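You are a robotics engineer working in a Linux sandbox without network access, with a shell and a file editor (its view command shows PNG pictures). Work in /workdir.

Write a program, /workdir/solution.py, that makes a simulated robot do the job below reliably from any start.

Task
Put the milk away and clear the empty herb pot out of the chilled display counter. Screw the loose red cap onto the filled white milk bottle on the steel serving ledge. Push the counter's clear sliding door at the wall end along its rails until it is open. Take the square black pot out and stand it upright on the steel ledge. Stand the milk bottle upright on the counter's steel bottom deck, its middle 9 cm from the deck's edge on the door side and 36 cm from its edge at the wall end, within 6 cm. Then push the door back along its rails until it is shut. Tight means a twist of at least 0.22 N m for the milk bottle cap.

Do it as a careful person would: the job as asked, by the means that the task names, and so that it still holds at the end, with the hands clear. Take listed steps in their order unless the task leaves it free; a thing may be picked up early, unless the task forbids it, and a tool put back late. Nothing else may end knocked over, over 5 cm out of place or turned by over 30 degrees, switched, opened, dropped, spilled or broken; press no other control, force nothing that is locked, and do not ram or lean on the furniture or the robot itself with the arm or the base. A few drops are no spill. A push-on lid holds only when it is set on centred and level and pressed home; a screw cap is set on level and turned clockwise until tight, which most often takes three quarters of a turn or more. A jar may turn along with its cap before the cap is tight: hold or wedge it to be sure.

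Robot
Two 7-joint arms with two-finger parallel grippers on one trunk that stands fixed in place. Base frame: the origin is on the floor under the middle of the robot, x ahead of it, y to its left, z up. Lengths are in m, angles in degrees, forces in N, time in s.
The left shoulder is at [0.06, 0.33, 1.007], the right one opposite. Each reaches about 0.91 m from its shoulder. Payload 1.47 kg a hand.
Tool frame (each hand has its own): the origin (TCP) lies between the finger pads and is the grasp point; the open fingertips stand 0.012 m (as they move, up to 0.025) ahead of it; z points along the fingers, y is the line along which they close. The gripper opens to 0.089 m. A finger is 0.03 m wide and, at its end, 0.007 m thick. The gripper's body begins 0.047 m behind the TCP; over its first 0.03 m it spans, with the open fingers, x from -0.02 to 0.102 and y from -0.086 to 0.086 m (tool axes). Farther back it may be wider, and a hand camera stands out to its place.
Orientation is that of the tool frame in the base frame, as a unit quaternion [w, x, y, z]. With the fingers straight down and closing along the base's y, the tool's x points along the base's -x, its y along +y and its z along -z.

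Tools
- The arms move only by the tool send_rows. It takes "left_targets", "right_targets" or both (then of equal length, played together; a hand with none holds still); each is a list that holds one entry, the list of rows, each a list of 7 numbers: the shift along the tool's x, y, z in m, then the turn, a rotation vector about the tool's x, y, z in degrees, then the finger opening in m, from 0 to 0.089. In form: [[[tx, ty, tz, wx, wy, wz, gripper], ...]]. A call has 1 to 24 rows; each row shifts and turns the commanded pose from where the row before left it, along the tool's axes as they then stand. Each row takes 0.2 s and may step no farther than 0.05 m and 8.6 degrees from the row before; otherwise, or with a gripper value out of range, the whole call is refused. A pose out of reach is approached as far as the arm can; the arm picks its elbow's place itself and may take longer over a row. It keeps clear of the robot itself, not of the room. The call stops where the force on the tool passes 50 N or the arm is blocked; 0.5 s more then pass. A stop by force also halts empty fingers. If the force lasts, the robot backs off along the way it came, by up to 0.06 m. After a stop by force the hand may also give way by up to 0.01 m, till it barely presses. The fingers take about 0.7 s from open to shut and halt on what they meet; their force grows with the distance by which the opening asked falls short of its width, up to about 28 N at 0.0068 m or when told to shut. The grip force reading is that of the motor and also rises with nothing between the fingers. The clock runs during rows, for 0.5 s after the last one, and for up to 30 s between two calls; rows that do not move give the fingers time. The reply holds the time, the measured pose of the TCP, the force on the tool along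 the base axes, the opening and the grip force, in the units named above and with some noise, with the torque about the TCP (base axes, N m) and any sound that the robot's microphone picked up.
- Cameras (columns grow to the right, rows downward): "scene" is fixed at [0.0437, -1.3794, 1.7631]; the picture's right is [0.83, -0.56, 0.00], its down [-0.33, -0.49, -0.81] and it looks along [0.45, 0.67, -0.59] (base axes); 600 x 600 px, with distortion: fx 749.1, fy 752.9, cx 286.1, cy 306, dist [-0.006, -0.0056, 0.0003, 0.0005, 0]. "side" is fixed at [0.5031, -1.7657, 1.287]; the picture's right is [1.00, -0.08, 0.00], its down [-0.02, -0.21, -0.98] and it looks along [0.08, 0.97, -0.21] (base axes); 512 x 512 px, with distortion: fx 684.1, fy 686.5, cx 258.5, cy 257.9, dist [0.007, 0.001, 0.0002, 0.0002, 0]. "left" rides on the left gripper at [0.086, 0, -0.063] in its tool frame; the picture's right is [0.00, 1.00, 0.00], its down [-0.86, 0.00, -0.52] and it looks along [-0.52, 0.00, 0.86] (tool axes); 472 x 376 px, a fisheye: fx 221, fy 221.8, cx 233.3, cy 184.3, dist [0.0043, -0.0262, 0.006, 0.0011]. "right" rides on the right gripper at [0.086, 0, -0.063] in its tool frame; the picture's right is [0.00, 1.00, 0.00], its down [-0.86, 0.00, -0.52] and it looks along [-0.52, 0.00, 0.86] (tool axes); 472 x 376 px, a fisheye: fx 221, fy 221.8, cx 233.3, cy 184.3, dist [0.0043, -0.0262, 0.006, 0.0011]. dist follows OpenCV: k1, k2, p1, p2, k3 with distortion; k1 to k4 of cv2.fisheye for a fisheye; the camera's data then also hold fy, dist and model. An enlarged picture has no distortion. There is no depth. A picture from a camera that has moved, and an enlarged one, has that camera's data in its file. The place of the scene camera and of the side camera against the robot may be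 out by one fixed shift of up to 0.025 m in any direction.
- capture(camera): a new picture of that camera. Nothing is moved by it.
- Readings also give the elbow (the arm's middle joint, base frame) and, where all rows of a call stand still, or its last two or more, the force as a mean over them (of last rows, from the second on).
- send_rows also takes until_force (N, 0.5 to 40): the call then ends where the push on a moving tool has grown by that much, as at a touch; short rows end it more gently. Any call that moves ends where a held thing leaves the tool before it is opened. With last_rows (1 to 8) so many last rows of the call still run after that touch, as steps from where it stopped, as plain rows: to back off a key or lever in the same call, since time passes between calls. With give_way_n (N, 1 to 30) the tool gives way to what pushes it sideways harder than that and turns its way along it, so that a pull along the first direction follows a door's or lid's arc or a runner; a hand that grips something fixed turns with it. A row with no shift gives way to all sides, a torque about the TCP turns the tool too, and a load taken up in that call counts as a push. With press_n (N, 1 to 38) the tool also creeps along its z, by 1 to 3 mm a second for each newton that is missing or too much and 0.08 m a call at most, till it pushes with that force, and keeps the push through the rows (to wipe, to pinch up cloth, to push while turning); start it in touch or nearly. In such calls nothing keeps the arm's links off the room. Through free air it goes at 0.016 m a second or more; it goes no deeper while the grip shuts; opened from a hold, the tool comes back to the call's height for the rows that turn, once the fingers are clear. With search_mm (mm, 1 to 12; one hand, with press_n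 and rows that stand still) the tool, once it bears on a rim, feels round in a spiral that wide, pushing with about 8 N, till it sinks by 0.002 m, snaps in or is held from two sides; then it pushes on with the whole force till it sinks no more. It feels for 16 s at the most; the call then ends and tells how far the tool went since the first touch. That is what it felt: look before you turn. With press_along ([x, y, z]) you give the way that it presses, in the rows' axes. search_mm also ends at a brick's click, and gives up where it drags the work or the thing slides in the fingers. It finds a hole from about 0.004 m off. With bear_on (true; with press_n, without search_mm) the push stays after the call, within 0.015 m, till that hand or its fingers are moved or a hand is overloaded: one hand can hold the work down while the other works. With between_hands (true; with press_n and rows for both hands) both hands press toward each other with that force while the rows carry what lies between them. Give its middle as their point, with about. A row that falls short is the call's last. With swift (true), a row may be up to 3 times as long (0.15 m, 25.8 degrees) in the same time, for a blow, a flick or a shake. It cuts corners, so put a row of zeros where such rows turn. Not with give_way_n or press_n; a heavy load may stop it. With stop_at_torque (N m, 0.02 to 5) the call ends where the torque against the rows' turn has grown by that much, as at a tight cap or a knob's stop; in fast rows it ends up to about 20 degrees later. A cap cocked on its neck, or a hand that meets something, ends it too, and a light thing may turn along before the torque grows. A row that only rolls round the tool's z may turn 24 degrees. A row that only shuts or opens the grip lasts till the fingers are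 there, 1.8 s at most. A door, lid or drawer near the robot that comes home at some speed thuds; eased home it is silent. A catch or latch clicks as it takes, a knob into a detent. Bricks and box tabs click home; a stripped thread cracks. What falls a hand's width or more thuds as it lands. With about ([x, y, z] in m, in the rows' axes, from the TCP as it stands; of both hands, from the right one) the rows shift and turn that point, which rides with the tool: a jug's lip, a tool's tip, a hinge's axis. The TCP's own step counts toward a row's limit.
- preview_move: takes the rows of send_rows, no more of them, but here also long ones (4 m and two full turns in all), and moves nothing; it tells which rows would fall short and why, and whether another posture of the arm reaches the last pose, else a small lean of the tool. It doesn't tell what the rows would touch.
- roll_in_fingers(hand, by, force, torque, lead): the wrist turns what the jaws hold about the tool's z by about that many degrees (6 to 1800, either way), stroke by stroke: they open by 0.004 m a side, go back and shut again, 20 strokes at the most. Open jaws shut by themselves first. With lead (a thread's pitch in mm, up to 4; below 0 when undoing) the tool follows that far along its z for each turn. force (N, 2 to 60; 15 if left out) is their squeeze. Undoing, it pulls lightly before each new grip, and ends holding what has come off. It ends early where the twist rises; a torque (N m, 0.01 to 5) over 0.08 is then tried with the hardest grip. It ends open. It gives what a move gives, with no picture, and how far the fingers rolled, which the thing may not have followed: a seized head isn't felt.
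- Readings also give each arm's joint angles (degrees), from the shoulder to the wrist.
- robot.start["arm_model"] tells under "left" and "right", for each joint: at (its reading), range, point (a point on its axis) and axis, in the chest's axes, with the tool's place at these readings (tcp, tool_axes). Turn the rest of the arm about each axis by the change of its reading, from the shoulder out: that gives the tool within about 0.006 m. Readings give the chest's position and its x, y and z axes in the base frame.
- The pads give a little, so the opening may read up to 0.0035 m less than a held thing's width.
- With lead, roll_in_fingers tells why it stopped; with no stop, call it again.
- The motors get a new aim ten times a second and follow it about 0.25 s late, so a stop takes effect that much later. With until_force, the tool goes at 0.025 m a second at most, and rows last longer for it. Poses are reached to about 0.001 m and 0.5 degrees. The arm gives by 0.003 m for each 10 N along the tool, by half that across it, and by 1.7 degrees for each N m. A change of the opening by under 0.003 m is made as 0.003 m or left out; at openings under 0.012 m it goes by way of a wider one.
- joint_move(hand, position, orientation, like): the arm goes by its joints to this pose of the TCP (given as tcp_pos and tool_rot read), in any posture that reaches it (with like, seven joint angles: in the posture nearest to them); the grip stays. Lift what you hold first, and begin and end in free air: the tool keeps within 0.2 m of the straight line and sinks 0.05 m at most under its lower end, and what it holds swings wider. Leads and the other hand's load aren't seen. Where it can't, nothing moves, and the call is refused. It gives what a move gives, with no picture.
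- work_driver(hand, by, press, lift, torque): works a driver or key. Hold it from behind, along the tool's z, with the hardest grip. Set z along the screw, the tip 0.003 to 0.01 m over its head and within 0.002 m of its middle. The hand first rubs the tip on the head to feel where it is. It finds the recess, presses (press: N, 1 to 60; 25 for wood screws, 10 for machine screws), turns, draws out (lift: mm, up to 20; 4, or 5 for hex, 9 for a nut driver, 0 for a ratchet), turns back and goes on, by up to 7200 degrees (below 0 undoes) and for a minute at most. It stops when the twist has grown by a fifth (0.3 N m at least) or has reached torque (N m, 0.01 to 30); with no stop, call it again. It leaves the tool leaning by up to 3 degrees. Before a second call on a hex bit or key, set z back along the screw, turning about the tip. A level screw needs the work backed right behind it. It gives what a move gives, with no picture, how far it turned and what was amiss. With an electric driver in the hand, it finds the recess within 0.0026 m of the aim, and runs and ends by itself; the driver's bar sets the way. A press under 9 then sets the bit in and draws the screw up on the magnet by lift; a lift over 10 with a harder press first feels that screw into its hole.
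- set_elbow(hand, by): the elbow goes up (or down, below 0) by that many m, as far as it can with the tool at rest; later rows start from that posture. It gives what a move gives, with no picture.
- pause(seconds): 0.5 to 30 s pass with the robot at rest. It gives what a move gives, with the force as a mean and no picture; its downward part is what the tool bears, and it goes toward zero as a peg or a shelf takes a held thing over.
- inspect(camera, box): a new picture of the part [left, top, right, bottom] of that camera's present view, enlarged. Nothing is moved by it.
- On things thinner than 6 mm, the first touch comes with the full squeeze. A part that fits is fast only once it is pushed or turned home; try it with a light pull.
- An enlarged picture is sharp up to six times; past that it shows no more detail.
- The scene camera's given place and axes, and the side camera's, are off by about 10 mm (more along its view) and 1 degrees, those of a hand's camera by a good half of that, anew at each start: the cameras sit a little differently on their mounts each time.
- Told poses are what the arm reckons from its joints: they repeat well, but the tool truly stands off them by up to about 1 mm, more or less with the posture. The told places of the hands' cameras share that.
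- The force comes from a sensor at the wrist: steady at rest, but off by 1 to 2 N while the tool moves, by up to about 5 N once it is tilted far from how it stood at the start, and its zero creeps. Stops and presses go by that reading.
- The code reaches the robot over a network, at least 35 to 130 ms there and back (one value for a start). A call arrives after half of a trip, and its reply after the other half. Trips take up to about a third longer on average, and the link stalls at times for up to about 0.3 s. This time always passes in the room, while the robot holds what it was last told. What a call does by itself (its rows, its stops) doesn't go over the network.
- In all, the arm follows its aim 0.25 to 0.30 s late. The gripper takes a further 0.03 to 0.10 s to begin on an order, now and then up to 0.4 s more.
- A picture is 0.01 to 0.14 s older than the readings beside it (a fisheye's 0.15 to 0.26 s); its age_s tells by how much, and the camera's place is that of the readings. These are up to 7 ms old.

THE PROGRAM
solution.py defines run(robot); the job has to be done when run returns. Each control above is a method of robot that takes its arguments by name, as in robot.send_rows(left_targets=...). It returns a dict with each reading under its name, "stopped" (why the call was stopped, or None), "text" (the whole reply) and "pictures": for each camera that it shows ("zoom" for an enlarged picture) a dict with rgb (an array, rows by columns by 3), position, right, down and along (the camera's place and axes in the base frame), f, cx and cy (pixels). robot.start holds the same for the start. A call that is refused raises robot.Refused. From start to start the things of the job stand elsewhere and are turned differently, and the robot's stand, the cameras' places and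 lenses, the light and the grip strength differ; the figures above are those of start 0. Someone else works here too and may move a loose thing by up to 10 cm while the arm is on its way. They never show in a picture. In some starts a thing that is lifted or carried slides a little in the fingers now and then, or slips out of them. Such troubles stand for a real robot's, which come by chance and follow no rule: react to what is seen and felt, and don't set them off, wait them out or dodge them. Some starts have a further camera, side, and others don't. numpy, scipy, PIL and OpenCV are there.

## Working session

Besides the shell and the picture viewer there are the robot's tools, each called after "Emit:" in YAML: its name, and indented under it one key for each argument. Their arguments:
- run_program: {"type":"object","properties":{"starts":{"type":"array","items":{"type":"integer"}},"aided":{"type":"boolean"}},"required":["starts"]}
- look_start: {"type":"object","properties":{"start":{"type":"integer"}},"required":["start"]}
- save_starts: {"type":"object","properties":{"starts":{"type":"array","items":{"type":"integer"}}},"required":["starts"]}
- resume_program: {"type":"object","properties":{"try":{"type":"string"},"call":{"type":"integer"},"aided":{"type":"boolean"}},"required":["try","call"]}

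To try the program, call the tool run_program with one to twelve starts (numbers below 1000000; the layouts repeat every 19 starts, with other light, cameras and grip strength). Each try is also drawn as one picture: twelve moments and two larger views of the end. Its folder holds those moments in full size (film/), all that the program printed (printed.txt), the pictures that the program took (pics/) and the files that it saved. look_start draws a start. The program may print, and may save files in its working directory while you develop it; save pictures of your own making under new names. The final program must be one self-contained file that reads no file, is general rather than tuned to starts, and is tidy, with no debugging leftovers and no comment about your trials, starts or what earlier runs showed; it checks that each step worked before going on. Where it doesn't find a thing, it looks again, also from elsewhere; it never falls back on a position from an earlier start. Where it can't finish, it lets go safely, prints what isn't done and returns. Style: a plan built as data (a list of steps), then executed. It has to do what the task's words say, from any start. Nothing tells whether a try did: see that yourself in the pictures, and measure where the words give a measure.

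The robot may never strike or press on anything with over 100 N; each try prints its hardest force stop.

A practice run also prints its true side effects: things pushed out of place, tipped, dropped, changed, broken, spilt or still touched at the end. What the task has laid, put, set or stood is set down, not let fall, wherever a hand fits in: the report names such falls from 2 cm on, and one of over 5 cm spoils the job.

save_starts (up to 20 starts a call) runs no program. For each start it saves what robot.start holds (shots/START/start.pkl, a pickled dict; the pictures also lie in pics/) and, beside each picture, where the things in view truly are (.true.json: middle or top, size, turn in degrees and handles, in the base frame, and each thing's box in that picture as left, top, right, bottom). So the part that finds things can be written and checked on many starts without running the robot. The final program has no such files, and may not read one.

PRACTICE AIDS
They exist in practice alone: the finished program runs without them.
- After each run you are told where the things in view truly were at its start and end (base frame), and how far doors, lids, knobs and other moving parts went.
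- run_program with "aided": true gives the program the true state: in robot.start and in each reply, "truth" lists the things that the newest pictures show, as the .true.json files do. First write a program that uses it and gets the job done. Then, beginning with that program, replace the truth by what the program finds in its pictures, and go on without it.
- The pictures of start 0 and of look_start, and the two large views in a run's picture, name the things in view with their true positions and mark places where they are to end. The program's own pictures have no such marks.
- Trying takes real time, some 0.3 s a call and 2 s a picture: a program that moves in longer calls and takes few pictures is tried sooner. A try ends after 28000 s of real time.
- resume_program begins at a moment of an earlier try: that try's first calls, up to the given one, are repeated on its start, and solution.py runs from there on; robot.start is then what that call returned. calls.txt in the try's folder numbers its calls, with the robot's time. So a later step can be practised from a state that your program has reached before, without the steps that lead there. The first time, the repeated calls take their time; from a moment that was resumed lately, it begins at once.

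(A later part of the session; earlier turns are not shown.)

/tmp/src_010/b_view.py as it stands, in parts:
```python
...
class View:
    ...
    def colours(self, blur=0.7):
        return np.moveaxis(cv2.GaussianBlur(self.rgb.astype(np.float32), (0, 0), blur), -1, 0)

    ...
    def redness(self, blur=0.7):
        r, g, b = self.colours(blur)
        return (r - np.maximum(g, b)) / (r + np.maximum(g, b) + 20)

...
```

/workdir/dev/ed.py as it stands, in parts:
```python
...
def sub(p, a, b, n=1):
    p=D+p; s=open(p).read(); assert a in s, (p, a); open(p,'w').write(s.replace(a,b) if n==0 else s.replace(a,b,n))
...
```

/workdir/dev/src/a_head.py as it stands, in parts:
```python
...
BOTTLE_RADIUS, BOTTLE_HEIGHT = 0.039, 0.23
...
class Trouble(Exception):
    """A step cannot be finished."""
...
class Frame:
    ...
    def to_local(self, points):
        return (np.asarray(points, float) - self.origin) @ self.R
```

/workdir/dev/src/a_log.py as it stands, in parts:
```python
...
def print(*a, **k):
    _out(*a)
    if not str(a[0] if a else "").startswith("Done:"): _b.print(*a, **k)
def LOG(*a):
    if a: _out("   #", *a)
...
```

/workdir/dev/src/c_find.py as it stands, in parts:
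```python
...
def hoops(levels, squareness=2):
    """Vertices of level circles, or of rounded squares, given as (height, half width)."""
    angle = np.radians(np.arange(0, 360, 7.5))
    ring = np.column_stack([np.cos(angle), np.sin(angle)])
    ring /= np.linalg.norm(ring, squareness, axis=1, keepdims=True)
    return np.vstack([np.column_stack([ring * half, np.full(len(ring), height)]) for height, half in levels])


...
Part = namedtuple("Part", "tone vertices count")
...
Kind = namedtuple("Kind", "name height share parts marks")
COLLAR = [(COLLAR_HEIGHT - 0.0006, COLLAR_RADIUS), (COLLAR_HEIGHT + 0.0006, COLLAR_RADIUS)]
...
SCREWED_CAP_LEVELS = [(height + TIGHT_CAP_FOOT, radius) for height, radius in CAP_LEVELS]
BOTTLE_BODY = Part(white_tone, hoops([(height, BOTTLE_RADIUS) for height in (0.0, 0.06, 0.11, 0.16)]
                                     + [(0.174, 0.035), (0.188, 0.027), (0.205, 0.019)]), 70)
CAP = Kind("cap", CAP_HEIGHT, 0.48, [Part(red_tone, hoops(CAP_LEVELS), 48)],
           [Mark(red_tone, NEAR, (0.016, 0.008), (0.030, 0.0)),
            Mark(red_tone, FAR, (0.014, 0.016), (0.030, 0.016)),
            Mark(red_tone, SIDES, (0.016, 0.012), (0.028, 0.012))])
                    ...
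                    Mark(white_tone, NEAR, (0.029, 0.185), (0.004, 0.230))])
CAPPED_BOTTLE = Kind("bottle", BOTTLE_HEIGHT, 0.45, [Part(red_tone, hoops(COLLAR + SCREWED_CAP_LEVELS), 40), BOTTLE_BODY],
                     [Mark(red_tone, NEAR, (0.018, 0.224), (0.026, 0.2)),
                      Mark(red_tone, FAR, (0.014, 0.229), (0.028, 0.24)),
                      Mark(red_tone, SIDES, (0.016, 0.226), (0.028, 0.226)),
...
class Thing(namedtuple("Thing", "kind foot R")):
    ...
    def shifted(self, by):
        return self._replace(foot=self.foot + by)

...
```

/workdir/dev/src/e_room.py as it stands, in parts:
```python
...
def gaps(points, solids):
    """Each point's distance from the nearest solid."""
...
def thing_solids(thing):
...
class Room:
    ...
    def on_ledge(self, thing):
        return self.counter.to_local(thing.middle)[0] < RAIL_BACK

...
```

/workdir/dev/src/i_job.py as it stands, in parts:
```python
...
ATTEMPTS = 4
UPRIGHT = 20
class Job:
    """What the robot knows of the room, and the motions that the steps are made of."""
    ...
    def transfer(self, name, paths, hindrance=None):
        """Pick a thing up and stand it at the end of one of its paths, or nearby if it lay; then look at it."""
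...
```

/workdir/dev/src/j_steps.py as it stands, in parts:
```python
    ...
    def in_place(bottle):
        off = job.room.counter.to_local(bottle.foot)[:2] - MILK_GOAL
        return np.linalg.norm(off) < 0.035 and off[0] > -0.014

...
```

```bash
cd /workdir; sed -n 1100,1520p solution.py
```

```text
        holds = [(aim(heading, dip, dip < 45), *offsets) for heading in range(0, 360, 20)
                 for dip, *offsets in [*shallow, (70, -0.003, 0.021)]]
    return [route for R, across, ahead in holds
            for route in approaches(HANDS, Pose(cap.middle - R @ [across, 0.0, ahead], R), 0.066, 0.0, 0.045)]


def grasps(thing, counter):
    if thing.tilt > 45:
        return tipped_cap_grasps(thing) if thing.kind is CAP else lying_grasps(thing)
    return {"cap": cap_grasps, "bottle": bottle_grasps, "pot": pot_grasps}[thing.kind.name](thing, counter)


def crowding(places):
    """The cost of a pot on the ledge near the milk's way, given where the things are to stand."""
    if "pot" not in places or places["pot"][0] > RAIL_BACK:
        return 0.0
    low, high = sorted([places["bottle"][1] if "bottle" in places else -0.55, MILK_GOAL[1]])
    gap = max(low - places["pot"][1], places["pot"][1] - high)
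    return np.clip(12 * (0.28 - gap), 0.0, 3.0)


def paths_along_ledge(name, places):
    """Paths of a thing's foot, with their costs, to other places on the ledge."""
    (x, y, _), low = places[name], LEDGE_TOP + HOVER
    return [([(x, y, low), (LEDGE_MIDDLE, place, low), (LEDGE_MIDDLE, place, LEDGE_TOP)],
             2 * abs(place - y) + crowding({**places, name: (LEDGE_MIDDLE, place)}))
            for place in steps(-0.86, -0.1, 0.04)]


def paths_out(name, places):
    """Paths over the rail to places on the ledge that leave the milk's way free, or to the deck's front."""
    x, y, _ = places[name]
    clear, inside, outside = min(x, SHELF_EDGES[0][0] + 0.02), min(x, RAIL_BACK + 0.06), LEDGE_DEPTH - 0.06
    share = (x - clear) / max(x - inside, 0.01)
    deck, ledge = DECK_TOP + HOVER, LEDGE_TOP + HOVER
    paths = []
    for gate in steps(-0.46, -0.11, 0.07):
        for place in {gate, -0.11, -0.18, -0.63, -0.72}:
            feet = [(x, y, deck), (clear, y + share * (gate - y), deck), (inside, gate, deck + 0.022),
                    (inside, gate, OVER_RAIL), (outside, gate, OVER_RAIL), (outside - 0.01, gate, ledge),
                    (LEDGE_MIDDLE, place, ledge), (LEDGE_MIDDLE, place, LEDGE_TOP)]
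            paths.append((feet, abs(gate - y) + abs(place - gate) + crowding({**places, name: feet[-1]})))
        if x > DECK_FRONT + 0.06:
            feet = [(x, y, deck), (DECK_FRONT + 0.05, gate, deck), (DECK_FRONT + 0.05, gate, DECK_TOP)]
            paths.append((feet, 4 + 3 * abs(gate + 0.3)))
    return paths


def paths_in(name, places):
    """Paths over the rail and low over the deck to the milk's place."""
    x, y, _ = places[name]
    inside, outside = RAIL_BACK + 0.06, LEDGE_DEPTH - 0.06
    deck, ledge = DECK_TOP + UNDER_SHELF, LEDGE_TOP + HOVER
    end = [(*MILK_GOAL, deck), (*MILK_GOAL, DECK_TOP)]
    if x > RAIL_BACK:
        return [([(x, y, deck)] + end, 0.0)]
    return [([(x, y, ledge), (outside, gate, ledge), (outside, gate, OVER_RAIL), (inside, gate, OVER_RAIL),
              (inside + 0.01, gate, deck)] + end, abs(gate - y) + abs(gate - MILK_GOAL[1]))
            for gate in (-0.3, -0.36, -0.405, -0.44)]


def paths_down(name, places):
    """Paths to the nearest places on the ledge or the deck."""
    x, y, z = places[name]
    paths = []
    for depth, floor in ((LEDGE_MIDDLE, LEDGE_TOP), (max(x, DECK_FRONT + 0.03), DECK_TOP)):
        crossing = LEDGE_DEPTH - 0.04 < max(x, depth) and min(x, depth) < RAIL_BACK + 0.04
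        for high, place in itertools.product(
                {max(z, floor + 2 * HOVER, OVER_RAIL * crossing), max(z, OVER_RAIL)},
                {min(y + aside, -0.1) for aside in (0.0, -0.05, 0.05, -0.11, 0.11, -0.18, 0.18)}):
            feet = [(x, y, high)]
            if x > BEFORE_SHELF > depth:
                feet = [(x, y, max(z, DECK_TOP + HOVER)), (BEFORE_SHELF, y, max(z, DECK_TOP + 0.03)),
                        (BEFORE_SHELF, y, high)]
            feet += [(depth, place, height) for height in (high, floor + HOVER, floor)]
            paths.append((feet, 4 * (abs(depth - x) + abs(place - y) + high - floor)))
    return paths


def path_gaps(thing, feet, solids):
    """How near the upright thing comes to the solids at each point along a path of its foot."""
    centres, radii = beads({"cap": [(0.0 * UP, CAP_HEIGHT * UP, CAP_RADIUS)], "pot": [(0.03 * UP, 0.12 * UP, 0.036)],
                            "bottle": [(0.02 * UP, 0.158 * UP, BOTTLE_RADIUS), (0.16 * UP, 0.212 * UP, CAP_RADIUS)]
                            }[thing.kind.name])
    places = np.vstack([np.linspace(a, b, 20) for a, b in zip([thing.place, *feet], feet)])
    return (gaps(places[:, None] + centres, solids) - radii).min(1)


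def turnings(arm, pose, thing, goal, counter):
    """Ways to turn a held thing: (the turn after the lift, the swing on the way to the goal, the cost).

    It is stood upright or, where it is upside down, laid on its side. From the deck, a thing
    that lies may also be laid along the ledge, where it is easier to get at.
    """
    if thing.tilt > 135:
        righting = turn(math.pi / 2 * unit(np.cross(UP, pose.R[:, 2])))
    else:
        righting = turn(math.radians(thing.tilt) * unit(np.cross(thing.axis, UP) + 1e-12))
    straight = wrapped(heading_of(goal - arm.shoulder) - heading_of(righting @ pose.R[:, 2]))
    if thing.tilt < 45:
        return [(righting, swing, abs(swing) / 150) for swing in {0.0, *(straight + np.array([0, -20, 20, -45, 45]))}]
    ways = [(spin(swing) @ righting, 0.0, abs(swing) / 150)
            for swing in {0.0, *(straight + np.array([0, -20, 20, -45, 45, -60, 60, -80, 80]))}]
    if thing.lies and thing.place[2] < LEDGE_TOP - 0.015 < goal[2]:
        swings = wrapped(counter.yaw + np.array([-108, -90, -72, 72, 90, 108]) - heading_of(thing.axis))
        ways += [(np.eye(3), swing, 2.5 + abs(swing) / 150) for swing in swings]
    return ways


def carries(hand, arm, pose, posture, thing, paths, counter, cost=0.0):
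    """Routes for a hand that holds the thing: up, along each path, turning on the way, and back off it."""
    routes = []
    for feet, path_cost in paths:
        walked = np.cumsum(np.linalg.norm(np.diff([thing.place, *feet], axis=0)[:, :2], axis=1))
        for righting, swing, turn_cost in turnings(arm, pose, thing, feet[-1], counter):
            turns = [spin(swing * share) @ righting for share in walked / max(walked[-1], 0.01)]
            things = [resting(thing.kind, foot, R @ thing.R) for foot, R in zip(feet, turns)]
            keys = [Pose(moved.foot + R @ (pose.p - thing.foot), R @ pose.R) for moved, R in zip(things, turns)]
            lifted = Pose(at_height(pose.p, max(pose.p[2], keys[0].p[2])), pose.R)
            before = backed(keys[-1], 0.075)
            for back, rise, extra in ((0.08, 0.05, 0.0), (0.02, 0.13, 0.2)):
                routes.append(Route(hand, [pose, lifted, *keys, before, shifted(backed(before, back), rise * UP)],
                                    WIDE_OPEN, cost + path_cost + turn_cost + extra, posture, things[-1]))
    return routes


def door_pushes(room, arms, goal):
    """Routes that take the handle loosely between the fingers and push it to the goal or part of the way."""
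    def at_handle(arm, door, pitch, most):
        swing = np.clip(wrapped(heading_of(room.handle(door) - arm.shoulder) - room.counter.yaw), -most, most)
        R = room.counter.R @ turn(math.radians(swing) * DOOR_UP) @ aim(0, pitch)
        return backed(Pose(room.handle(door) + 0.012 * room.counter.R @ DOOR_UP, R), 0.009)

    stops = [goal] + [stop for stop in DOOR_TRAVEL * np.array([0.35, 0.5, 0.65])
                      if abs(goal - stop) < abs(goal - room.door) - 0.07]
    routes = []
    for hand, stop, pitch, most in itertools.product(HANDS, stops, (30, 38, 46), (0, 12, 24)):
        first, middle, last = (at_handle(arms[hand], door, pitch, most)
                               for door in (room.door, (room.door + stop) / 2, stop))
        cost = most / 60 + abs(pitch - 34) / 40 + (stop != goal) * (3 + 3 * abs(stop - DOOR_TRAVEL / 2))
        routes.append(Route(hand, [backed(first, 0.075), first, middle, last, backed(last, 0.075)],
                            0.034, cost, note=stop))
    return routes


def viewpoints(body, hand, points, headings, distance):
    """Poses in which the hand's camera looks down at the points, for each (heading, cost)."""
    lens, routes = body.lenses[hand], []
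    gaze = lens.R @ unit([0.0, -0.2, 1.0])
    for (heading, cost), farther, (pitch, camera_up) in itertools.product(
            headings, (0.0, 0.07), ((90, False), (72, False), (58, False), (40, True), (24, True))):
        R = aim(heading, pitch, camera_up)
        pose = Pose(points.mean(0) - R @ (lens.p + (distance + farther) * gaze), R)
        view = body.view_at(hand, pose)
        hidden = 1 - view.shows(view.project(points)).mean()
        routes.append(Route(hand, [pose], WIDE_OPEN, cost + 5 * farther + 4 * hidden, note=heading))
    return routes


# --------------------------------------------------------------------------- looking, reaching and carrying

ATTEMPTS = 4
UPRIGHT = 20


class Job:
    """What the robot knows of the room, and the motions that the steps are made of."""

    def __init__(self, robot):
        self.body, self.room = Body(robot), None
        self.rests = {}         # hand: the posture in which it is out of the way
        self.holds = {}         # hand: the thing that it holds, in the tool's frame
        self.barred = []        # (hand, posture) that an arm did not get to
        self.sightings = []     # (view, thing, edges) of the cap and the bottle

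    # ---- planning and free moves

    def solids(self, hand, without=(), other_rests=False):
        """What a hand must keep clear of; an idle other arm may be taken to have gone to rest."""
        other = OTHER[hand]
        posture, margin = self.body.posture(other), 0.0
        if other_rests and other not in self.holds:
            posture, margin = self.rests.get(other, posture), 0.02
        without = [*without, *(thing.kind.name for thing in self.holds.values())]
        held = thing_solids(self.held(other)) if other in self.holds else []
        return (self.room.solids(without) + [PLATFORM] + held
                + arm_solids(self.body.arms[other], posture, self.body.openings[other], margin))

    def choose(self, routes, without=(), extra_cost=lambda choice: 0.0):
        """The routes that can be driven, best first, each in its best posture."""
        def sort(route):
            return route.hand, route.opening, len(route.keys)

        def cost(choice):
            return choice.cost + extra_cost(choice) + sum(
                8 * max(0.0, 1 - np.linalg.norm((choice.trail[0] - posture) * JOINT_WEIGHTS))
                for hand, posture in self.barred if hand == choice.route.hand and choice.route.start is None)

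        choices, best = [], {}
        for (hand, _, _), group in itertools.groupby(sorted(routes, key=sort), sort):
            choices += rehearse(self.body.arms[hand], self.body.posture(hand), list(group),
                                self.solids(hand, without, other_rests=True))
        for choice in sorted((choice._replace(cost=cost(choice)) for choice in choices), key=lambda c: c.cost):
            best.setdefault(id(choice.route), choice)
        return list(best.values())

    def travel(self, hand, goal):
        """Take an empty hand through free air to a posture."""
        arm, hop = self.body.arms[hand], 0.75
        for _ in range(ATTEMPTS):
            start, opening, solids = self.body.posture(hand), self.body.openings[hand], self.solids(hand)
            if np.linalg.norm((goal - start) * JOINT_WEIGHTS) < 0.02:
                return
            ways = (way_through_air(arm, start, goal, opening, solids, margin) for margin in (0.05, 0.035, 0.02))
            way = next(filter(None, ways), None)
            if way is None:
                break
            hops = [posture for a, b in zip([start] + way, way) for posture in np.linspace(
                a, b, 2 + int(np.linalg.norm((b - a) * JOINT_WEIGHTS) / hop))[1:]]
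            if all(self.body.hop(hand, posture) for posture in hops):
                return
            hop *= 0.6
        self.barred.append((hand, goal))
        raise Trouble(f"the {hand} arm does not get to its place")

    def rest(self, hand):
        if hand not in self.holds and np.abs(self.body.posture(hand) - self.rests[hand]).max() > 0.35:
            self.travel(hand, self.rests[hand])

    def begin(self, choice):
        """Bring a hand to the first key of its route, with the other one out of the way."""
        hand = choice.route.hand
        self.rest(OTHER[hand])
        self.travel(hand, choice.trail[0])
        if abs(self.body.openings[hand] - choice.route.opening) > 0.003:
            self.body.grip(hand, choice.route.opening)
        self.body.glide(hand, choice.route.keys[:1])

    # ---- looking

    def view_from(self, hands, points, headings, distance):
        """Aim a hand's camera at the points; gives the route taken, or None where no hand gets there."""
        choices = self.choose([route for hand in hands
                               for route in viewpoints(self.body, hand, points, headings, distance)])
        if not choices:
            return None
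        self.begin(choices[0])
        return choices[0].route

    def sight(self, hand, guess, reach):
        """The thing as measured in an enlarged picture of where it should be, or None."""
        parts = guess.kind.parts if guess.lies else guess.kind.parts[:1]
        view = self.body.zoom(hand, np.vstack([guess.points(part.vertices) for part in parts]))
        if view is None:
            return None
        if guess.lies or guess.kind is POT:
            turns = (0, 180) if guess.lies and guess.kind is POT else (0,)
            thing, share = max((measure_resting(view, guess.turned(spin(angle), guess.middle), 1.5 * reach)
                                for angle in turns), key=lambda found: found[1])
            needed = SHAPE_SHOWS
        else:
            thing, edges, share = measure_red(view, guess, reach)
            needed = guess.kind.share
        if share < needed or abs(thing.foot[2] - guess.foot[2]) > 0.008:
            return None
        thing = thing._replace(foot=at_height(thing.foot, guess.foot[2]))
        if not guess.lies and guess.kind is not POT:
            self.sightings.append((view, thing, edges))
        return right_way_round(view, thing) if guess.kind is CAP and "cap" in self.room.fallen else thing

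    def search(self, hand, view, kind, spotter):
        """The first of the likeliest places in a picture that bears a closer look, or None."""
        guesses = sorted((found for places in self.room.floors(kind) for found in spotter(view, kind, places)),
                         key=lambda found: -found[0])
        return next(filter(None, (self.sight(hand, guess, 0.018) for _, guess in guesses[:3])), None)

    def look(self, hand, kind):
        """Look for a thing from where the hand is, first at its last place; notes and gives it, or None."""
        last = self.room.things.get(kind.name)
        thing = last and self.sight(hand, last._replace(kind=kind), 0.012)
        if kind.name in self.room.fallen:
            view = self.body.picture(hand)
            images = tones(view, kind)
            found = [thing] + [self.search(hand, view, kind, spotter) for spotter in (spot, spot_lying)]
            thing = max(filter(None, found), default=None,
                        key=lambda other: shape_scores(view, images, other)[0] + 0.05 * (other is found[0]))
        elif thing is None:
            thing = self.search(hand, self.body.picture(hand), kind, spot)
        if thing:
            self.room.things[kind.name] = thing
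        return thing

    def find(self, kind, hands=()):
        """Look for a thing with these hands where they are, then from one viewpoint after another."""
        for hand in hands:
            if self.look(hand, kind):
                return self.room.things[kind.name]
        free = [hand for hand in HANDS if hand not in self.holds]
        for place, heading in self.room.lookouts(kind):
            headings = [(self.room.counter.yaw + heading + aside, abs(aside) / 40) for aside in (0, -20, 20, -45, 45)]
            route = self.view_from(free, resting(kind, place).points(), headings, 0.36 if kind is POT else 0.3)
            if route and self.look(route.hand, kind):
                return self.room.things[kind.name]
        self.room.fallen.add(kind.name)
        raise Trouble(f"the {kind.name} is not to be seen")

    # ---- taking hold

    def reach(self, choice, name, eye):
        """Bring the open fingers round the thing, looking at it before each stretch.

        Gives the way back, and whether the hand is there.
        """
        hand, planned = choice.route.hand, self.room.things[name]
        self.begin(choice)
        passed = []
        for key in choice.route.keys[1:3]:
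            thing = self.look(eye, planned.kind)
            if thing is None or not alike(thing, planned):
                return passed, False
            passed.insert(0, self.body.pose(hand))
            if self.body.creep(hand, shifted(key, thing.middle - planned.middle), 4.5):
                return passed, False
        return passed, True

    def pick(self, name, plan, eye=None):
        """Take hold of a thing by the route that plan() gives; returns the hand and its way back."""
        for _ in range(ATTEMPTS + 2):
            choice = plan()
            if choice is None:
                raise Trouble(f"there is no way to get at the {name}")
            hand, before = choice.route.hand, self.room.things[name]
            way_back, there = self.reach(choice, name, eye or hand)
            if there:
                self.body.grip(hand, 0.0)
                self.note_hold(hand, gripped(self.room.things[name], self.body.pose(hand)))
                if self.grips(hand):
                    return hand, way_back
            self.release(hand, way_back, choice.route.opening)
            if way_back or self.room.things[name] is before:
                self.find(before.kind, [eye or hand])
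        raise Trouble(f"the {name} cannot be gripped")

    def note_hold(self, hand, thing):
        tool = self.body.pose(hand)
        self.holds[hand] = Thing(thing.kind, (thing.foot - tool.p) @ tool.R, tool.R.T @ thing.R)

    def held(self, hand):
        """The thing in a hand, as it now stands in the room."""
        tool = self.body.pose(hand)
        return self.holds[hand].turned(tool.R, np.zeros(3)).shifted(tool.p)

    def grips(self, hand):
        low, high = GRIP_WIDTHS[self.holds[hand].kind.name]
        return low < self.body.width(hand) < high

    def has_slid(self, hand, marks):
        """Look at the held thing; where it lies otherwise in the fingers than it did, note that."""
        view = self.body.picture(hand)
        thing = slid(view, self.held(hand), marks, self.body.pose(hand))
        if thing:
            self.note_hold(hand, thing)
        return thing is not None

    def release(self, hand, way_back, opening=WIDE_OPEN):
        if self.holds.pop(hand, None) or self.body.openings[hand] != opening:
            self.body.grip(hand, opening)
        self.body.glide(hand, way_back)

    # ---- carrying

    def bear(self, hand, keys, pace=0.022):
        """Move what the hand holds through the poses; gives whether it came along unhindered, as it was held."""
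        marks = [] if self.holds[hand].kind is CAP else top_marks(self.body.picture(hand), self.held(hand))
        for key in keys:
            here = self.body.pose(hand)
            distance, angle = apart(here, key)
            count = math.ceil(max(distance - 0.001, (angle - 0.5) / 400) / 0.16)
            for pose in between(here, key, np.linspace(0, 1, count + 1)[1:]):
                stopped = self.body.glide(hand, [pose], pace)
                if not self.grips(hand) or (marks and self.has_slid(hand, marks)) or stopped:
                    return False
        return True

    def set_down(self, hand, key):
        """Lower the held thing until its support is felt."""
        for _ in range(ATTEMPTS):
            before = self.body.force(hand)[2]
            touched = self.body.creep(hand, shifted(key, -0.036 * UP), 4.0, pace=0.002)
            if not touched or self.body.force(hand)[2] - before > 1.5 or self.body.pose(hand).p[2] < key.p[2] + 0.003:
                return

    def clear_paths(self, thing, paths, without=()):
        """Those of the paths on which the thing itself touches nothing, dearer where it comes close."""
        name, counter = thing.kind.name, self.room.counter
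        solids = self.room.solids([name, "ledge", "rail", "deck", *without])
        places = {other: counter.to_local(found.place)
                  for other, found in {**self.room.things, name: thing}.items() if other not in without}
        clear = []
        for feet, cost in paths(name, places):
            gap = path_gaps(thing, counter.to_base(feet), solids)
            if gap[-1] > 0.004 and gap.min() > min(0.012, gap[0] - 0.003, gap[-1] - 0.008):
                clear.append((counter.to_base(feet), cost + 4 * np.mean(np.maximum(0, 1 - gap / AMPLE))))
        return clear

    def best_carry(self, routes, without=()):
        """The best route that leaves its thing upright, or lying free where a hand gets at it again; or None."""
        def serves(thing):
            if thing.tilt < UPRIGHT:
                return True
            ignored = [thing.kind.name, *without]
            others = [solid for name, other in self.room.things.items() if name not in ignored
                      for solid in thing_solids(other)]
            return (gaps(thing.middle, others) > thing.kind.height / 2 + 0.03
                    and self.choose(grasps(thing, self.room.counter), ignored))

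        return next((choice for choice in self.choose(routes, without) if serves(choice.route.note)), None)

    def carry(self, hand, paths):
        """Stand the held thing at the end of one of the paths and let go; gives whether that was done."""
        thing = self.held(hand)
```

```bash
cd /workdir; sed -n 1520,1900p solution.py
```

```text
        thing = self.held(hand)
        choice = self.best_carry(carries(hand, self.body.arms[hand], self.body.pose(hand), self.body.posture(hand),
                                         thing, self.clear_paths(thing, paths), self.room.counter))
        if choice is None:
            return False
        _, *way, placed, before, away = choice.route.keys
        if not self.bear(hand, way):
            return False
        self.set_down(hand, placed)
        self.release(hand, [before, away])
        self.room.things[thing.kind.name] = choice.route.note
        return True

    def let_go(self, hand):
        """Stand what the hand still holds on the nearest free place, open the fingers and draw back."""
        def borne():
            thing = self.held(hand)
            return self.grips(hand) and (thing.place[2] > self.room.under(thing)[2] + 0.002 or 5 < thing.tilt < 80)

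        for _ in range(ATTEMPTS):
            if borne() and self.carry(hand, paths_down):
                return
        thing = self.held(hand)
        if borne():
            self.set_down(hand, shifted(self.body.pose(hand), self.room.under(thing) - thing.place))
        if not self.grips(hand) or thing.tilt > 5:
            self.room.fallen.add(thing.kind.name)
            thing = resting(thing.kind, self.room.under(thing))
        self.room.things[thing.kind.name] = thing
        self.body.grip(hand, WIDE_OPEN)
        here = self.body.pose(hand)
        ways = [[here, backed(here, near), shifted(backed(here, near + back), rise * UP)]
                for near, back, rise in ((0.075, 0.08, 0.05), (0.075, 0.02, 0.13), (0.075, 0.02, 0.02), (0.04, 0, 0))]
        choices = self.choose([Route(hand, keys, WIDE_OPEN, 0.5 * rank, self.body.posture(hand))
                               for rank, keys in enumerate(ways)])
        del self.holds[hand]
        self.body.glide(hand, choices[0].route.keys if choices else ways[-1])

    def plan_transfer(self, name, paths, without=()):
        """A good pair of a route to the thing and a route on with it, or None."""
        thing, ignored = self.room.things[name], [name, *without]
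        paths = self.clear_paths(thing, paths, without)
        if not paths:
            return None
        best, best_cost = None, np.inf
        for pick in self.choose(grasps(thing, self.room.counter), ignored):
            hand, posture = pick.route.hand, pick.trail[-1]
            if pick.cost + min(cost for _, cost in paths) > best_cost - 0.7:
                break
            routes = carries(hand, self.body.arms[hand], pick.route.keys[-1], posture,
                             thing, paths, self.room.counter, pick.cost)
            carry = self.best_carry([route for route in routes if route.cost < best_cost], ignored)
            if carry and carry.cost < best_cost:
                best, best_cost = (pick, carry), carry.cost
        return best

    def make_room(self, name, choices):
        """Move a thing along the ledge, out of the way of these routes; gives whether that could be done."""
        counter, carried = self.room.counter, choices[-1].route.note
        solids = [solid for choice in choices for posture in choice.trail[::2]
                  for solid in arm_solids(self.body.arms[choice.route.hand], posture, choice.route.opening)]

        def paths(name, places):
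            if carried and carried.kind is POT:
                places = {**places, "pot": counter.to_local(carried.place)}
            return [(feet, cost) for feet, cost in paths_along_ledge(name, places)
                    if path_gaps(self.room.things[name], counter.to_base(feet[-1:]), solids)[-1] > 0.045]

        return self.plan_transfer(name, paths) and self.transfer(name, paths)

    def with_room(self, plan, hindrance):
        """The first of the routes that plan(without) gives; a thing that hinders them much is moved first."""
        choices = plan(())
        if hindrance and (not choices or choices[-1].cost > 2.0):
            freer = plan((hindrance,))
            if freer and (not choices or freer[-1].cost < choices[-1].cost - 1.3):
                if self.make_room(hindrance, freer):
                    choices = plan(())
        return choices[0] if choices else None

    def transfer(self, name, paths, hindrance=None):
        """Pick a thing up and stand it at the end of one of its paths, or nearby if it lay; then look at it."""
        def fitting():
            return paths if self.room.things[name].tilt < UPRIGHT else paths_down

        hand, _ = self.pick(name, lambda: self.with_room(
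            lambda without: self.plan_transfer(name, fitting(), without), hindrance))
        if not self.carry(hand, fitting()):
            self.let_go(hand)
        return self.find(self.room.things[name].kind, [hand])

    def bring(self, name, paths, hindrance, in_place):
        """Move a thing until it is seen upright and in its place."""
        for _ in range(ATTEMPTS):
            thing = self.room.things[name]
            if thing.tilt < UPRIGHT and in_place(thing):
                return
            self.transfer(name, paths, hindrance)
        raise Trouble(f"the {name} does not stand where it should")


# --------------------------------------------------------------------------- the steps

TIGHT_TWIST, THREAD_PITCH = 0.42, 3.0
HANDLE_PLAY = 0.022


def locate_counter(job):
    """Find the counter roughly, and a resting place for each arm beside it."""
    body = job.body
    views = list(body.first_views.values())
    counter, score = find_counter(views)
    for rise, swing in ((0.06, 25), (0.0, -50)):
        if score > 0.6:
            break
        for hand in HANDS:
            here = body.pose(hand)
            body.glide(hand, [Pose(here.p + rise * UP, spin(swing) @ here.R)])
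            views.append(body.picture(hand))
        counter, score = find_counter(views)
    if score < 0.4:
        raise Trouble("the counter is not to be seen")
    job.room = Room(counter)
    for hand, side in zip(HANDS, (1, -1)):
        places = [body.arms[hand].shoulder + [ahead, side * out, 0.12]
                  for ahead, out in ((0.25, 0.08), (0.22, 0.0), (0.15, 0.2))]
        choices = job.choose([Route(hand, [Pose(place, aim(0, 90, False))], WIDE_OPEN, 0.3 * rank)
                              for rank, place in enumerate(places)])
        if not choices:
            raise Trouble(f"the {hand} arm has no place to rest")
        job.rests[hand] = choices[0].trail[0]


def survey(job):
    """See the cap and the bottle from several sides, to learn how the hand cameras sit."""
    body, room = job.body, job.room
    views = list(body.first_views.values())
    job.sightings.clear()
    for kind in (CAP, OPEN_BOTTLE):
        job.find(kind, HANDS)
    for hand in HANDS:
        used = []
        for share in (0.5, 0.9, 0.1):
            cap, collar = room.things["cap"].points(), room.things["bottle"].points()
            points = np.vstack([cap] * round(20 - 20 * share) + [collar] * round(30 * share))
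            headings = [(heading, sum(3 * max(0.0, 1 - abs(wrapped(heading - other)) / 60) for other in used))
                        for heading in room.counter.yaw + np.arange(-120, 121, 15)]
            route = job.view_from([hand], points, headings, 0.33)
            if route:
                used.append(route.note)
                views.append(body.picture(hand))
                for kind in (CAP, OPEN_BOTTLE):
                    job.look(hand, kind)
    body.mounts, things = calibrate(job.sightings, body.mounts)
    room.things.update(things)
    room.counter, score = refine_counter([view.mounted(body.mounts[view.hand]) for view in views],
                                         room.counter, (0.012, 0.006, 0.003))
    if score < 0.4:
        raise Trouble("the counter's edges do not show well enough")


def roll_room(arm, posture):
    """How far the wrist can still turn the tool clockwise, and the other way."""
    tool, _, axes = arm.forward(posture[None])
    up, down = math.degrees(arm.high[6] - posture[6]), math.degrees(posture[6] - arm.low[6])
    return (up, down) if axes[0, 6] @ tool.R[0, :, 2] > 0 else (down, up)


def fetch_cap(job):
    """Pick the cap up from above and hold it over the bottle; gives the hand."""
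    room = job.room

    def over_bottle(pose):
        inward = room.counter.to_base([LEDGE_DEPTH - 0.04, room.counter.to_local(pose.p)[1], 0.0])
        return [Pose(at_height(place, CAP_CARRIED), pose.R) for place in (inward, room.things["bottle"].foot)]

    def plan(without):
        if room.things["cap"].tilt > UPRIGHT:
            raise Trouble("the cap does not lie top up")
        routes = [route._replace(keys=route.keys + ([] if without else over_bottle(route.keys[-1])))
                  for route in cap_grasps(room.things["cap"], room.counter)]
        return job.choose(routes, ["cap", "ledge", *without], lambda choice: max(0.0, 300 - roll_room(
            job.body.arms[choice.route.hand], choice.trail[-1])[0]) / 400)[:1]

    if "cap" in room.fallen:
        job.find(CAP)
    job.bring("cap", paths_down, "bottle", lambda cap: True)
    hand, _ = job.pick("cap", lambda: job.with_room(plan, "bottle"))
    if not job.bear(hand, over_bottle(job.body.pose(hand)), 0.03):
        raise Trouble("the cap does not stay in the fingers")
    return hand


def held_cap(job, hand):
    """Where the foot of the held cap lies, seen from the TCP, or None."""
    tool, guess = job.body.pose(hand), job.held(hand)
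    cap, _, share = measure_red(job.body.zoom(hand, guess.points()), guess, 0.008)
    return cap.foot - tool.p if job.grips(hand) and share > 0.4 else None


def seat_cap(job, hand):
    """Set the held cap on the neck; gives whether it sits."""
    body = job.body
    over = body.pose(hand)
    for search in ({}, {"search_mm": 4}):
        bottle = job.look(hand, OPEN_BOTTLE)
        offset = held_cap(job, hand)
        if bottle is None or offset is None:
            return False
        foot = bottle.foot - offset
        body.glide(hand, [Pose(foot + (BOTTLE_HEIGHT + 0.004) * UP, over.R)], 0.015)
        body.send(hand, np.zeros((10, 6)), press_n=7, **search)
        if body.pose(hand).p[2] - foot[2] < (SEATED_CAP_FOOT + BOTTLE_HEIGHT) / 2:
            return True
        body.glide(hand, [over])
    return False


def turn_cap(job, hand, untwisted):
    """Turn the seated cap clockwise, in as many strokes as it takes; gives the twist and the angle."""
    body, turned, short_turns = job.body, 0.0, 0

    def roll(angle, step, **options):
        count = math.ceil(abs(angle) / step)
        return body.send(hand, [[0, 0, 0, 0, 0, angle / count]] * count, **options)

    while True:
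        twist, before = body.torque(hand)[2] - untwisted, body.pose(hand)
        ahead, behind = roll_room(body.arms[hand], body.posture(hand))
        if twist > TIGHT_TWIST or turned > 720 or not job.grips(hand):
            return twist, turned
        if ahead < 10:
            body.grip(hand, 0.054)
            roll(-min(behind - 10, 200), 16)
            body.grip(hand, 0.0)
            turned += 10
            continue
        # A stop by torque springs back, so the last degrees are turned in short plain moves.
        if short_turns > 0 or twist > 0.12:
            roll(3, 1.5, press_n=5)
            short_turns -= 1
        else:
            short_turns = 5 if roll(min(ahead - 4, 96), 4, press_n=5, stop_at_torque=0.14) else 0
        turned += max(apart(before, body.pose(hand))[1], 2)


def screw_cap(job):
    """One hand holds the bottle while the other sets the cap on and turns it tight."""
    body, room = job.body, job.room
    hand = fetch_cap(job)

    def plan():
        grasps = bottle_grasps(room.things["bottle"], room.counter, [OTHER[hand]], 0.085)
        return next(iter(job.choose(grasps, ["bottle", "cap"])), None)

    holder, way_back = job.pick("bottle", plan, eye=hand)
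    over = Pose(at_height(room.things["bottle"].foot, CAP_CARRIED), body.pose(hand).R)
    body.glide(hand, [over])
    untwisted = body.torque(hand)[2]
    if not seat_cap(job, hand):
        raise Trouble("the cap does not go onto the neck")
    seated = body.pose(hand)
    twist, turned = turn_cap(job, hand, untwisted)
    sunk = seated.p[2] - body.pose(hand).p[2]
    if twist < TIGHT_TWIST or turned < 180 or sunk < 0.001:
        body.call("roll_in_fingers", hand=hand, by=-(min(turned, 300) + 90), force=28, lead=-THREAD_PITCH)
        raise Trouble("the cap does not come down tight")
    job.release(hand, [Pose(over.p, body.pose(hand).R)], 0.066)
    del room.things["cap"]
    room.things["bottle"] = job.held(holder)._replace(kind=CAPPED_BOTTLE)
    job.release(holder, way_back)


def stretch(choice):
    """The cost of a route on which the elbow comes near to straight."""
    return max(0.0, 55 - math.degrees(choice.trail[:, 3].min())) / 5


def push_door(job, goal):
    """Push the door by its handle until its end stop is felt, changing hands where one falls short."""
    body, room = job.body, job.room
    for _ in range(ATTEMPTS):
        choices = job.choose(door_pushes(room, body.arms, goal), ["door", "handle"], stretch)
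        if not choices:
            raise Trouble("no hand reaches the door's handle")
        route = choices[0].route
        hand, (entry, first, middle, last, _) = route.hand, route.keys
        job.begin(choices[0])
        if body.creep(hand, first, 7) or abs(body.grip(hand, 0.0) - HANDLE_THICKNESS) > 0.006:
            job.release(hand, [entry], route.opening)
            raise Trouble("the door's handle is not where it should be")
        body.grip(hand, HANDLE_PLAY)
        onward = unit(last.p - first.p)
        play = (HANDLE_PLAY - HANDLE_THICKNESS) / 2
        at_end = route.note == goal
        stopped = body.glide(hand, [middle, shifted(last, (-0.025 if at_end else play) * onward)], 0.025)
        if at_end and not stopped:
            stopped = body.creep(hand, shifted(last, 0.03 * onward), 9, pace=0.002)
        short = (last.p - body.pose(hand).p) @ onward + play
        room.door = route.note - np.sign(goal - room.door) * short
        centred = shifted(body.pose(hand), -play * onward)
        body.glide(hand, [centred])
        job.release(hand, [backed(centred, 0.075)], route.opening)
        if at_end and stopped and abs(short) < 0.02:
            return
    raise Trouble("the door does not reach its end stop")


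def see_bottle(job):
    job.find(CAPPED_BOTTLE, HANDS)
    job.bring("bottle", paths_down, None, lambda bottle: True)


def take_pot_out(job):
    job.find(POT)
    job.bring("pot", paths_out, "bottle", job.room.on_ledge)


def put_milk_in(job):
    def in_place(bottle):
        off = job.room.counter.to_local(bottle.foot)[:2] - MILK_GOAL
        return np.linalg.norm(off) < 0.035 and off[0] > -0.014

    job.find(CAPPED_BOTTLE)
    job.bring("bottle", paths_in, "pot", in_place)


def clear_hands(job):
    for hand in HANDS:
        job.rest(hand)


# --------------------------------------------------------------------------- the plan

Step = namedtuple("Step", "what action arguments", defaults=((),))

PLAN = [
    Step("find the counter", locate_counter),
    Step("find the cap and the bottle", survey),
    Step("screw the cap onto the milk bottle", screw_cap),
    Step("see that the capped bottle stands", see_bottle),
    Step("push the door open", push_door, (DOOR_TRAVEL,)),
    Step("stand the herb pot on the ledge", take_pot_out),
    Step("stand the milk on the deck", put_milk_in),
    Step("push the door shut", push_door, (0.0,)),
    Step("see that the pot still stands on the ledge", take_pot_out),
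    Step("take the hands clear", clear_hands),
]


def attempt(job, action, *arguments):
    """Gives whether the action went through."""
    try:
        action(job, *arguments)
    except (Trouble, job.body.robot.Refused) as trouble:
        print(f"Trouble: {trouble}.")
        return False
    return True


def perform(job, step):
    """Try a step several times, putting down what the hands hold in between; gives whether it is done."""
    for _ in range(ATTEMPTS + 1):
        if attempt(job, step.action, *step.arguments):
            return True
        for hand in list(job.holds):
            attempt(job, Job.let_go, hand)
    return False


def run(robot):
    job = Job(robot)
    for number, step in enumerate(PLAN):
        if not perform(job, step):
            print("Not done:", "; ".join(left.what for left in PLAN[number:]))
            if len(job.rests) == len(HANDS):
                attempt(job, clear_hands)
            return
        print("Done:", step.what)
```

```bash
cd /workdir; cat dev/ed.py; cat dev/build.py; ls dev/exp; cat dev/exp/slide.py; grep -n "def floors" -A22 dev/src/e_room.py
```

```text
D='/workdir/dev/src/'
def sub(p, a, b, n=1):
    p=D+p; s=open(p).read(); assert a in s, (p, a); open(p,'w').write(s.replace(a,b) if n==0 else s.replace(a,b,n))
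def cut(p, a, b, new):
    p=D+p; s=open(p).read(); i=s.index(a); j=s.index(b,i) if b else len(s); open(p,'w').write(s[:i]+new+s[j:])
import glob, sys, re
final = len(sys.argv) > 1 and sys.argv[1] == 'final'
files = [f for f in sorted(glob.glob('/workdir/dev/src/*.py')) if not (final and f.endswith('a_log.py'))]
if not final: files += [f'/workdir/dev/exp/{n}.py' for n in sys.argv[1:]]
text = '\n\n\n'.join(open(f).read().strip('\n') for f in files) + '\n'
if final:
    text = ''.join(l for l in text.splitlines(True) if not re.match(r'\s*(LOG|TRACE)\(', l))
    text = text.replace(' as refusal:', ':')
open('/workdir/solution.py', 'w').write(text)
print(len(text.splitlines()), 'lines')
drop.py
dropb.py
flip.py
slide.py
def slides(job, name):
    import pickle
    body, room = job.body, job.room
    thing = job.find(POT) if name == "pot" else job.find(CAPPED_BOTTLE)
    hand, back = job.pick(name, lambda: (job.plan_transfer(name, paths_down) or [None])[0])
    here = body.pose(hand); hold = job.held(hand); nominal = job.holds[hand]
    base = body.picture(hand); marks = top_marks(base, hold); data = []
    for up, pitch in ((0.005, 0), (0.01, 0), (0.02, 0), (0.03, 0), (0.0, 10), (0.01, 20), (0.0, 35), (0.01, -7)):
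        if name == "pot" and up > 0.021: continue
        body.grip(hand, WIDE_OPEN)
        side = here.R[:, 1] * np.sign(here.R[2, 0] + 1e-6)
        key = Pose(here.p + up * UP, turn(math.radians(-pitch) * side) @ here.R)
        if body.creep(hand, key, 5): print("touch"); continue
        body.grip(hand, 0.0); view = body.picture(hand); before = job.held(hand)
        got = slid(view, before, marks, body.pose(hand))
        print(name, up, pitch, got and (np.round((got.foot - hold.foot) * 1000).astype(int), round(got.tilt)))
        data.append(dict(view=_packed(view), before=_plain(before), tool=tuple(body.pose(hand)), up=up, pitch=pitch))
    pickle.dump(dict(base=_packed(base), hold=_plain(hold), data=data), open("slides_%s.pkl" % name, "wb"))
    body.grip(hand, WIDE_OPEN); body.glide(hand, [here]); job.release(hand, back)
PLAN = PLAN[:4] + [Step("slides", slides, ("bottle",)), PLAN[4], Step("slides", slides, ("pot",))] + PLAN[5:]
142:    def floors(self, kind):
143-        """Grids of the places where a thing of this kind may rest."""
144-        areas = [((-0.01, LEDGE_DEPTH + 0.01), (-LEDGE_LENGTH, 0.0), LEDGE_TOP)]
145-        if self.door > DOOR_TRAVEL / 2:
146-            areas.append(((RAIL_BACK + 0.02, 0.53), (-0.62, -0.02), DECK_TOP))
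147-        if kind is CAP and "cap" in self.fallen:
148-            x, y, z = self.counter.to_local(self.things["bottle"].foot)
149-            areas.append(((x - 0.01, x + 0.01), (y - 0.01, y + 0.01), z + SEATED_CAP_FOOT))
150-        return [self.counter.to_base(np.stack(np.broadcast_arrays(
151-            steps(*x, 0.0025), steps(*y, 0.0025)[:, None], z), -1)) for x, y, z in areas]
152-
153-    def lookouts(self, kind):
154-        """Where to aim a camera in search of a thing: (place, heading), the likeliest first."""
155-        ledge = [((LEDGE_MIDDLE, y, LEDGE_TOP), heading)
156-                 for y, heading in ((-0.45, 0), (-0.2, 0), (-0.75, 0), (-0.45, 60), (-0.45, -60), (-1.0, -30))]
157-        deck = [((0.33, y, DECK_TOP), heading) for y, heading in ((-0.27, 0), (-0.15, 25), (-0.4, -25))]
158-        places = ledge if self.door < DOOR_TRAVEL / 2 else deck + ledge if kind is POT else ledge + deck
159-        last = [(self.things[kind.name].place, heading) for heading in (0, 50, -50)] if kind.name in self.things else []
160-        return last[:1] + [(self.counter.to_base(place), heading) for place, heading in places] + last[1:]
161-
162-    def solids(self, without=()):
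163-        """All that stands in the room, but for the things and parts named."""
164-        slide = np.array([0.0, self.door, 0.0])
```

```bash
cd /workdir; cat > dev/unused.py <<'E'
import ast,sys,collections
src=open(sys.argv[1]).read(); t=ast.parse(src)
loads=collections.Counter()
for n in ast.walk(t):
    if isinstance(n,ast.Name) and isinstance(n.ctx,ast.Load): loads[n.id]+=1
    if isinstance(n,ast.Attribute) and isinstance(n.ctx,ast.Load): loads[n.attr]+=1
for n in t.body:
    if isinstance(n,(ast.Import,ast.ImportFrom)):
        for a in n.names:
            if not loads[a.asname or a.name]: print("import",a.name)
    if isinstance(n,ast.Assign):
        for x in ast.walk(n):
            if isinstance(x,ast.Name) and isinstance(x.ctx,ast.Store) and not loads[x.id]: print("const",x.id)
for n in ast.walk(t):
    if isinstance(n,(ast.FunctionDef,ast.ClassDef)) and not loads[n.name] and not n.name.startswith("__"): print("def",n.name)
    if isinstance(n,ast.Attribute) and isinstance(n.ctx,ast.Store) and not loads[n.attr]: print("attr",n.attr)
    if isinstance(n,ast.FunctionDef):
        l={x.id for x in ast.walk(n) if isinstance(x,ast.Name) and isinstance(x.ctx,ast.Load)}
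        s={x.id for x in ast.walk(n) if isinstance(x,ast.Name) and isinstance(x.ctx,ast.Store)}|{a.arg for a in n.args.args}
        for v in s-l-{"_","self"}: print("local",n.name,v)
E
python dev/unused.py solution.py; grep -n "#" solution.py | grep -v -- "-----" | cut -c1-150 | head -60
```

```text
def run
local greenness b
24:# The counter's build, in its own frame: the origin lies on the floor under the
25:# ledge's front corner at the wall end, x runs into the counter, y toward the wall.
37:# The loose things; heights count from a thing's foot.
287:# A mark says that a tone is stronger at one (radius, height) of a standing thing than at
288:# another, at these angles round its axis; 0 is the side away from the camera.
292:# A part stands out by its tone; count is the number of places at which its outline is tried.
295:# The first part is the one that a standing thing is measured by; share: how much of it has to show.
664:# A box with rounded edges; with two of its half sizes zero it is a rod.
698:    block((0.32, 1.0), WHOLE_LENGTH, (0.926, 1.0)),                         # lower shelf and trays
699:    block((0.385, 1.0), WHOLE_LENGTH, (0.915, 1.25)),                       # lamp and upper shelf
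700:    block((0.33, 1.0), (-LEDGE_LENGTH, 0.03), (1.19, 1.32)),                # glass top
701:    block((0.55, 1.0), WHOLE_LENGTH, (0.0, 0.9)),                           # goods at the back
702:    rod((0.52, -0.115, 0.6), (0.52, -0.115, 0.75), 0.055),                  # steel tin
703:    rod((0.189, -0.023, 0.699), (0.522, -0.023, 1.2), 0.006),               # post
704:    slanted(DOOR_MIDDLE * [1, 0, 1] - 0.2 * DOOR_OUT, (0.22, 0.004, 0.3)),  # end pane
705:    slanted(DOOR_MIDDLE + 0.0156 * DOOR_OUT - [0, 0.627, 0], (0.003, DOOR_HALF_WIDTH, 0.3)),  # other door
706:    slanted(HANDLE_SHUT - [0, 1.16, 0], (0.02, 0.0, 0.05), 0.01),           # its handle
707:    block((-0.06, 1.0), (0.135, 0.7), (0.0, 0.78)),                         # side table
708:    block((-0.03, 1.0), (0.22, 0.7), (0.0, 1.1)),                           # what stands on it
709:    block((-2.0, 1.0), (0.58, 1.0), (0.0, 2.5)),                            # wall
839:# keys: tool poses that are joined by straight lines. start: the posture at the first key, or
840:# None where the arm comes there through free air. note: what the caller wants back with it.
1270:        self.rests = {}         # hand: the posture in which it is out of the way
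1271:        self.holds = {}         # hand: the thing that it holds, in the tool's frame
1272:        self.barred = []        # (hand, posture) that an arm did not get to
1273:        self.sightings = []     # (view, thing, edges) of the cap and the bottle
1275:    # ---- planning and free moves
1338:    # ---- looking
1406:    # ---- taking hold
1469:    # ---- carrying
1757:        # A stop by torque springs back, so the last degrees are turned in short plain moves.
```

```bash
cd /workdir; cat > /tmp/e.py <<'E'
import sys; sys.path.insert(0,'/workdir/dev')
from ed import *
sub('e_room.py','if kind is CAP and "cap" in self.fallen:','if kind is CAP and "cap" in self.fallen and "bottle" in self.things:')
sub('c_find.py','''CAPPED_BOTTLE = Kind("bottle", BOTTLE_HEIGHT, 0.45, [Part(red_tone, hoops(COLLAR + SCREWED_CAP_LEVELS), 40), BOTTLE_BODY],
''','''CAPPED_BOTTLE = Kind("bottle", BOTTLE_HEIGHT, 0.45,
                     [Part(red_tone, hoops(COLLAR + SCREWED_CAP_LEVELS), 40), BOTTLE_BODY],
''')
sub('b_view.py','''        r, g, b = self.colours(blur)
        return (g - r)''','''        r, g, _ = self.colours(blur)
        return (g - r)''')
sub('i_job.py','''        for _ in range(ATTEMPTS):
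            thing = self.room.things[name]
            if thing.tilt < UPRIGHT and in_place(thing):
                return
            self.transfer(name, paths, hindrance)
        raise Trouble(f"the {name} does not stand where it should")
''','''        thing, transfers = self.room.things[name], 0
        while not (thing.tilt < UPRIGHT and in_place(thing)):
            if transfers == ATTEMPTS:
                raise Trouble(f"the {name} does not stand where it should")
            thing, transfers = self.transfer(name, paths, hindrance), transfers + 1
''')
E
python /tmp/e.py
cat > dev/exp/moved.py <<'E'
_pick, _seen = Job.pick, set()
def _moved_pick(self, name, plan, eye=None):
    thing = self.room.things[name]
    key = (name, id(thing.kind))
    if key not in _seen:
        _seen.add(key)
        rng = np.random.default_rng(int(abs(thing.foot[1]) * 1e5))
        c = self.room.counter
        others = [s for n, t in self.room.things.items() if n != name and n not in [h.kind.name for h in self.holds.values()] for s in thing_solids(t)]
        for _ in range(200):
            d = rng.uniform(0.05, 0.1); a = rng.uniform(0, 2 * np.pi)
            by = np.array([d * np.cos(a), d * np.sin(a), 0])
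            x, y, _z = c.to_local(thing.foot + by)
            ok = (0.04 < x < 0.1 and -0.9 < y < -0.1) if self.room.on_ledge(thing) else (0.26 < x < 0.36 and -0.47 < y < -0.14)
            if ok and (not others or gaps(thing.middle + by, others) > 0.09):
                self.room.things[name] = thing.shifted(by)
                print("belief moved", name, np.round(by, 3))
                LOG("belief moved", name, np.round(by, 3))
                break
    return _pick(self, name, plan, eye)
Job.pick = _moved_pick
E
python dev/build.py moved; cat dev/src/a_log.py | head -30
```

```text
1990 lines
import builtins as _b, re as _re
TRUTH = {}
TOFILE = True
_NAMES = {"cap": "milk bottle cap", "bottle": "milk bottle", "pot": "square herb pot"}
def _out(*a):
    if TOFILE:
        with open("log.txt", "a") as f: _b.print(*a, file=f)
def print(*a, **k):
    _out(*a)
    if not str(a[0] if a else "").startswith("Done:"): _b.print(*a, **k)
def LOG(*a):
    if a: _out("   #", *a)
def TRACE(body, control, arguments, reply):
    for t in reply.get("truth", []) or []:
        old = TRUTH.get(t["name"])
        if old and t["name"] in _NAMES.values() and np.linalg.norm(np.subtract(old["centre"], t["centre"])) > 0.008:
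            LOG("TRUE", t["name"], old["centre"], "->", t["centre"], "t", reply["time"])
        TRUTH[t["name"]] = t
    if control in ("capture", "inspect"): return
    hand = arguments.get("hand") or ("left" if "left_targets" in arguments else "right")
    opts = " ".join("%s=%s" % (k[:7], np.round(v, 2)) for k, v in arguments.items() if not k.endswith("targets") and k not in ("hand", "position", "orientation", "like"))
    n = len(arguments[hand + "_targets"][0]) if hand + "_targets" in arguments else 0
    q = np.array(reply[hand + "_joint angles"])
    more = " off-like %d" % np.abs(q - arguments["like"]).max() if "like" in arguments else ""
    odd = " | ".join(l for l in reply["text"].split("\n") if not l.startswith(("left", "right", "chest", "time")))
    odd = _re.sub(r"; the commanded pose[^|]*", "", odd).replace("the force on the tool changed by as much as was asked", "TOUCH").replace("the torque grew by the amount asked", "TORQUE").replace("stopped in ", "")
    line = "     %.1f %s %s n%d %s p%s F%s T%s w%.4f q%s%s %s" % (reply["time"], hand[0], control[:5], n, opts, reply[hand + "_tcp_pos"], reply[hand + "_ft_force"], reply[hand + "_ft_torque"], reply[hand + "_width"], q.round().astype(int).tolist(), more, odd[:260])
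    _out(line.replace(", ", " "))
def CHECK(thing):
    t = TRUTH.get(_NAMES[thing.kind.name])
```

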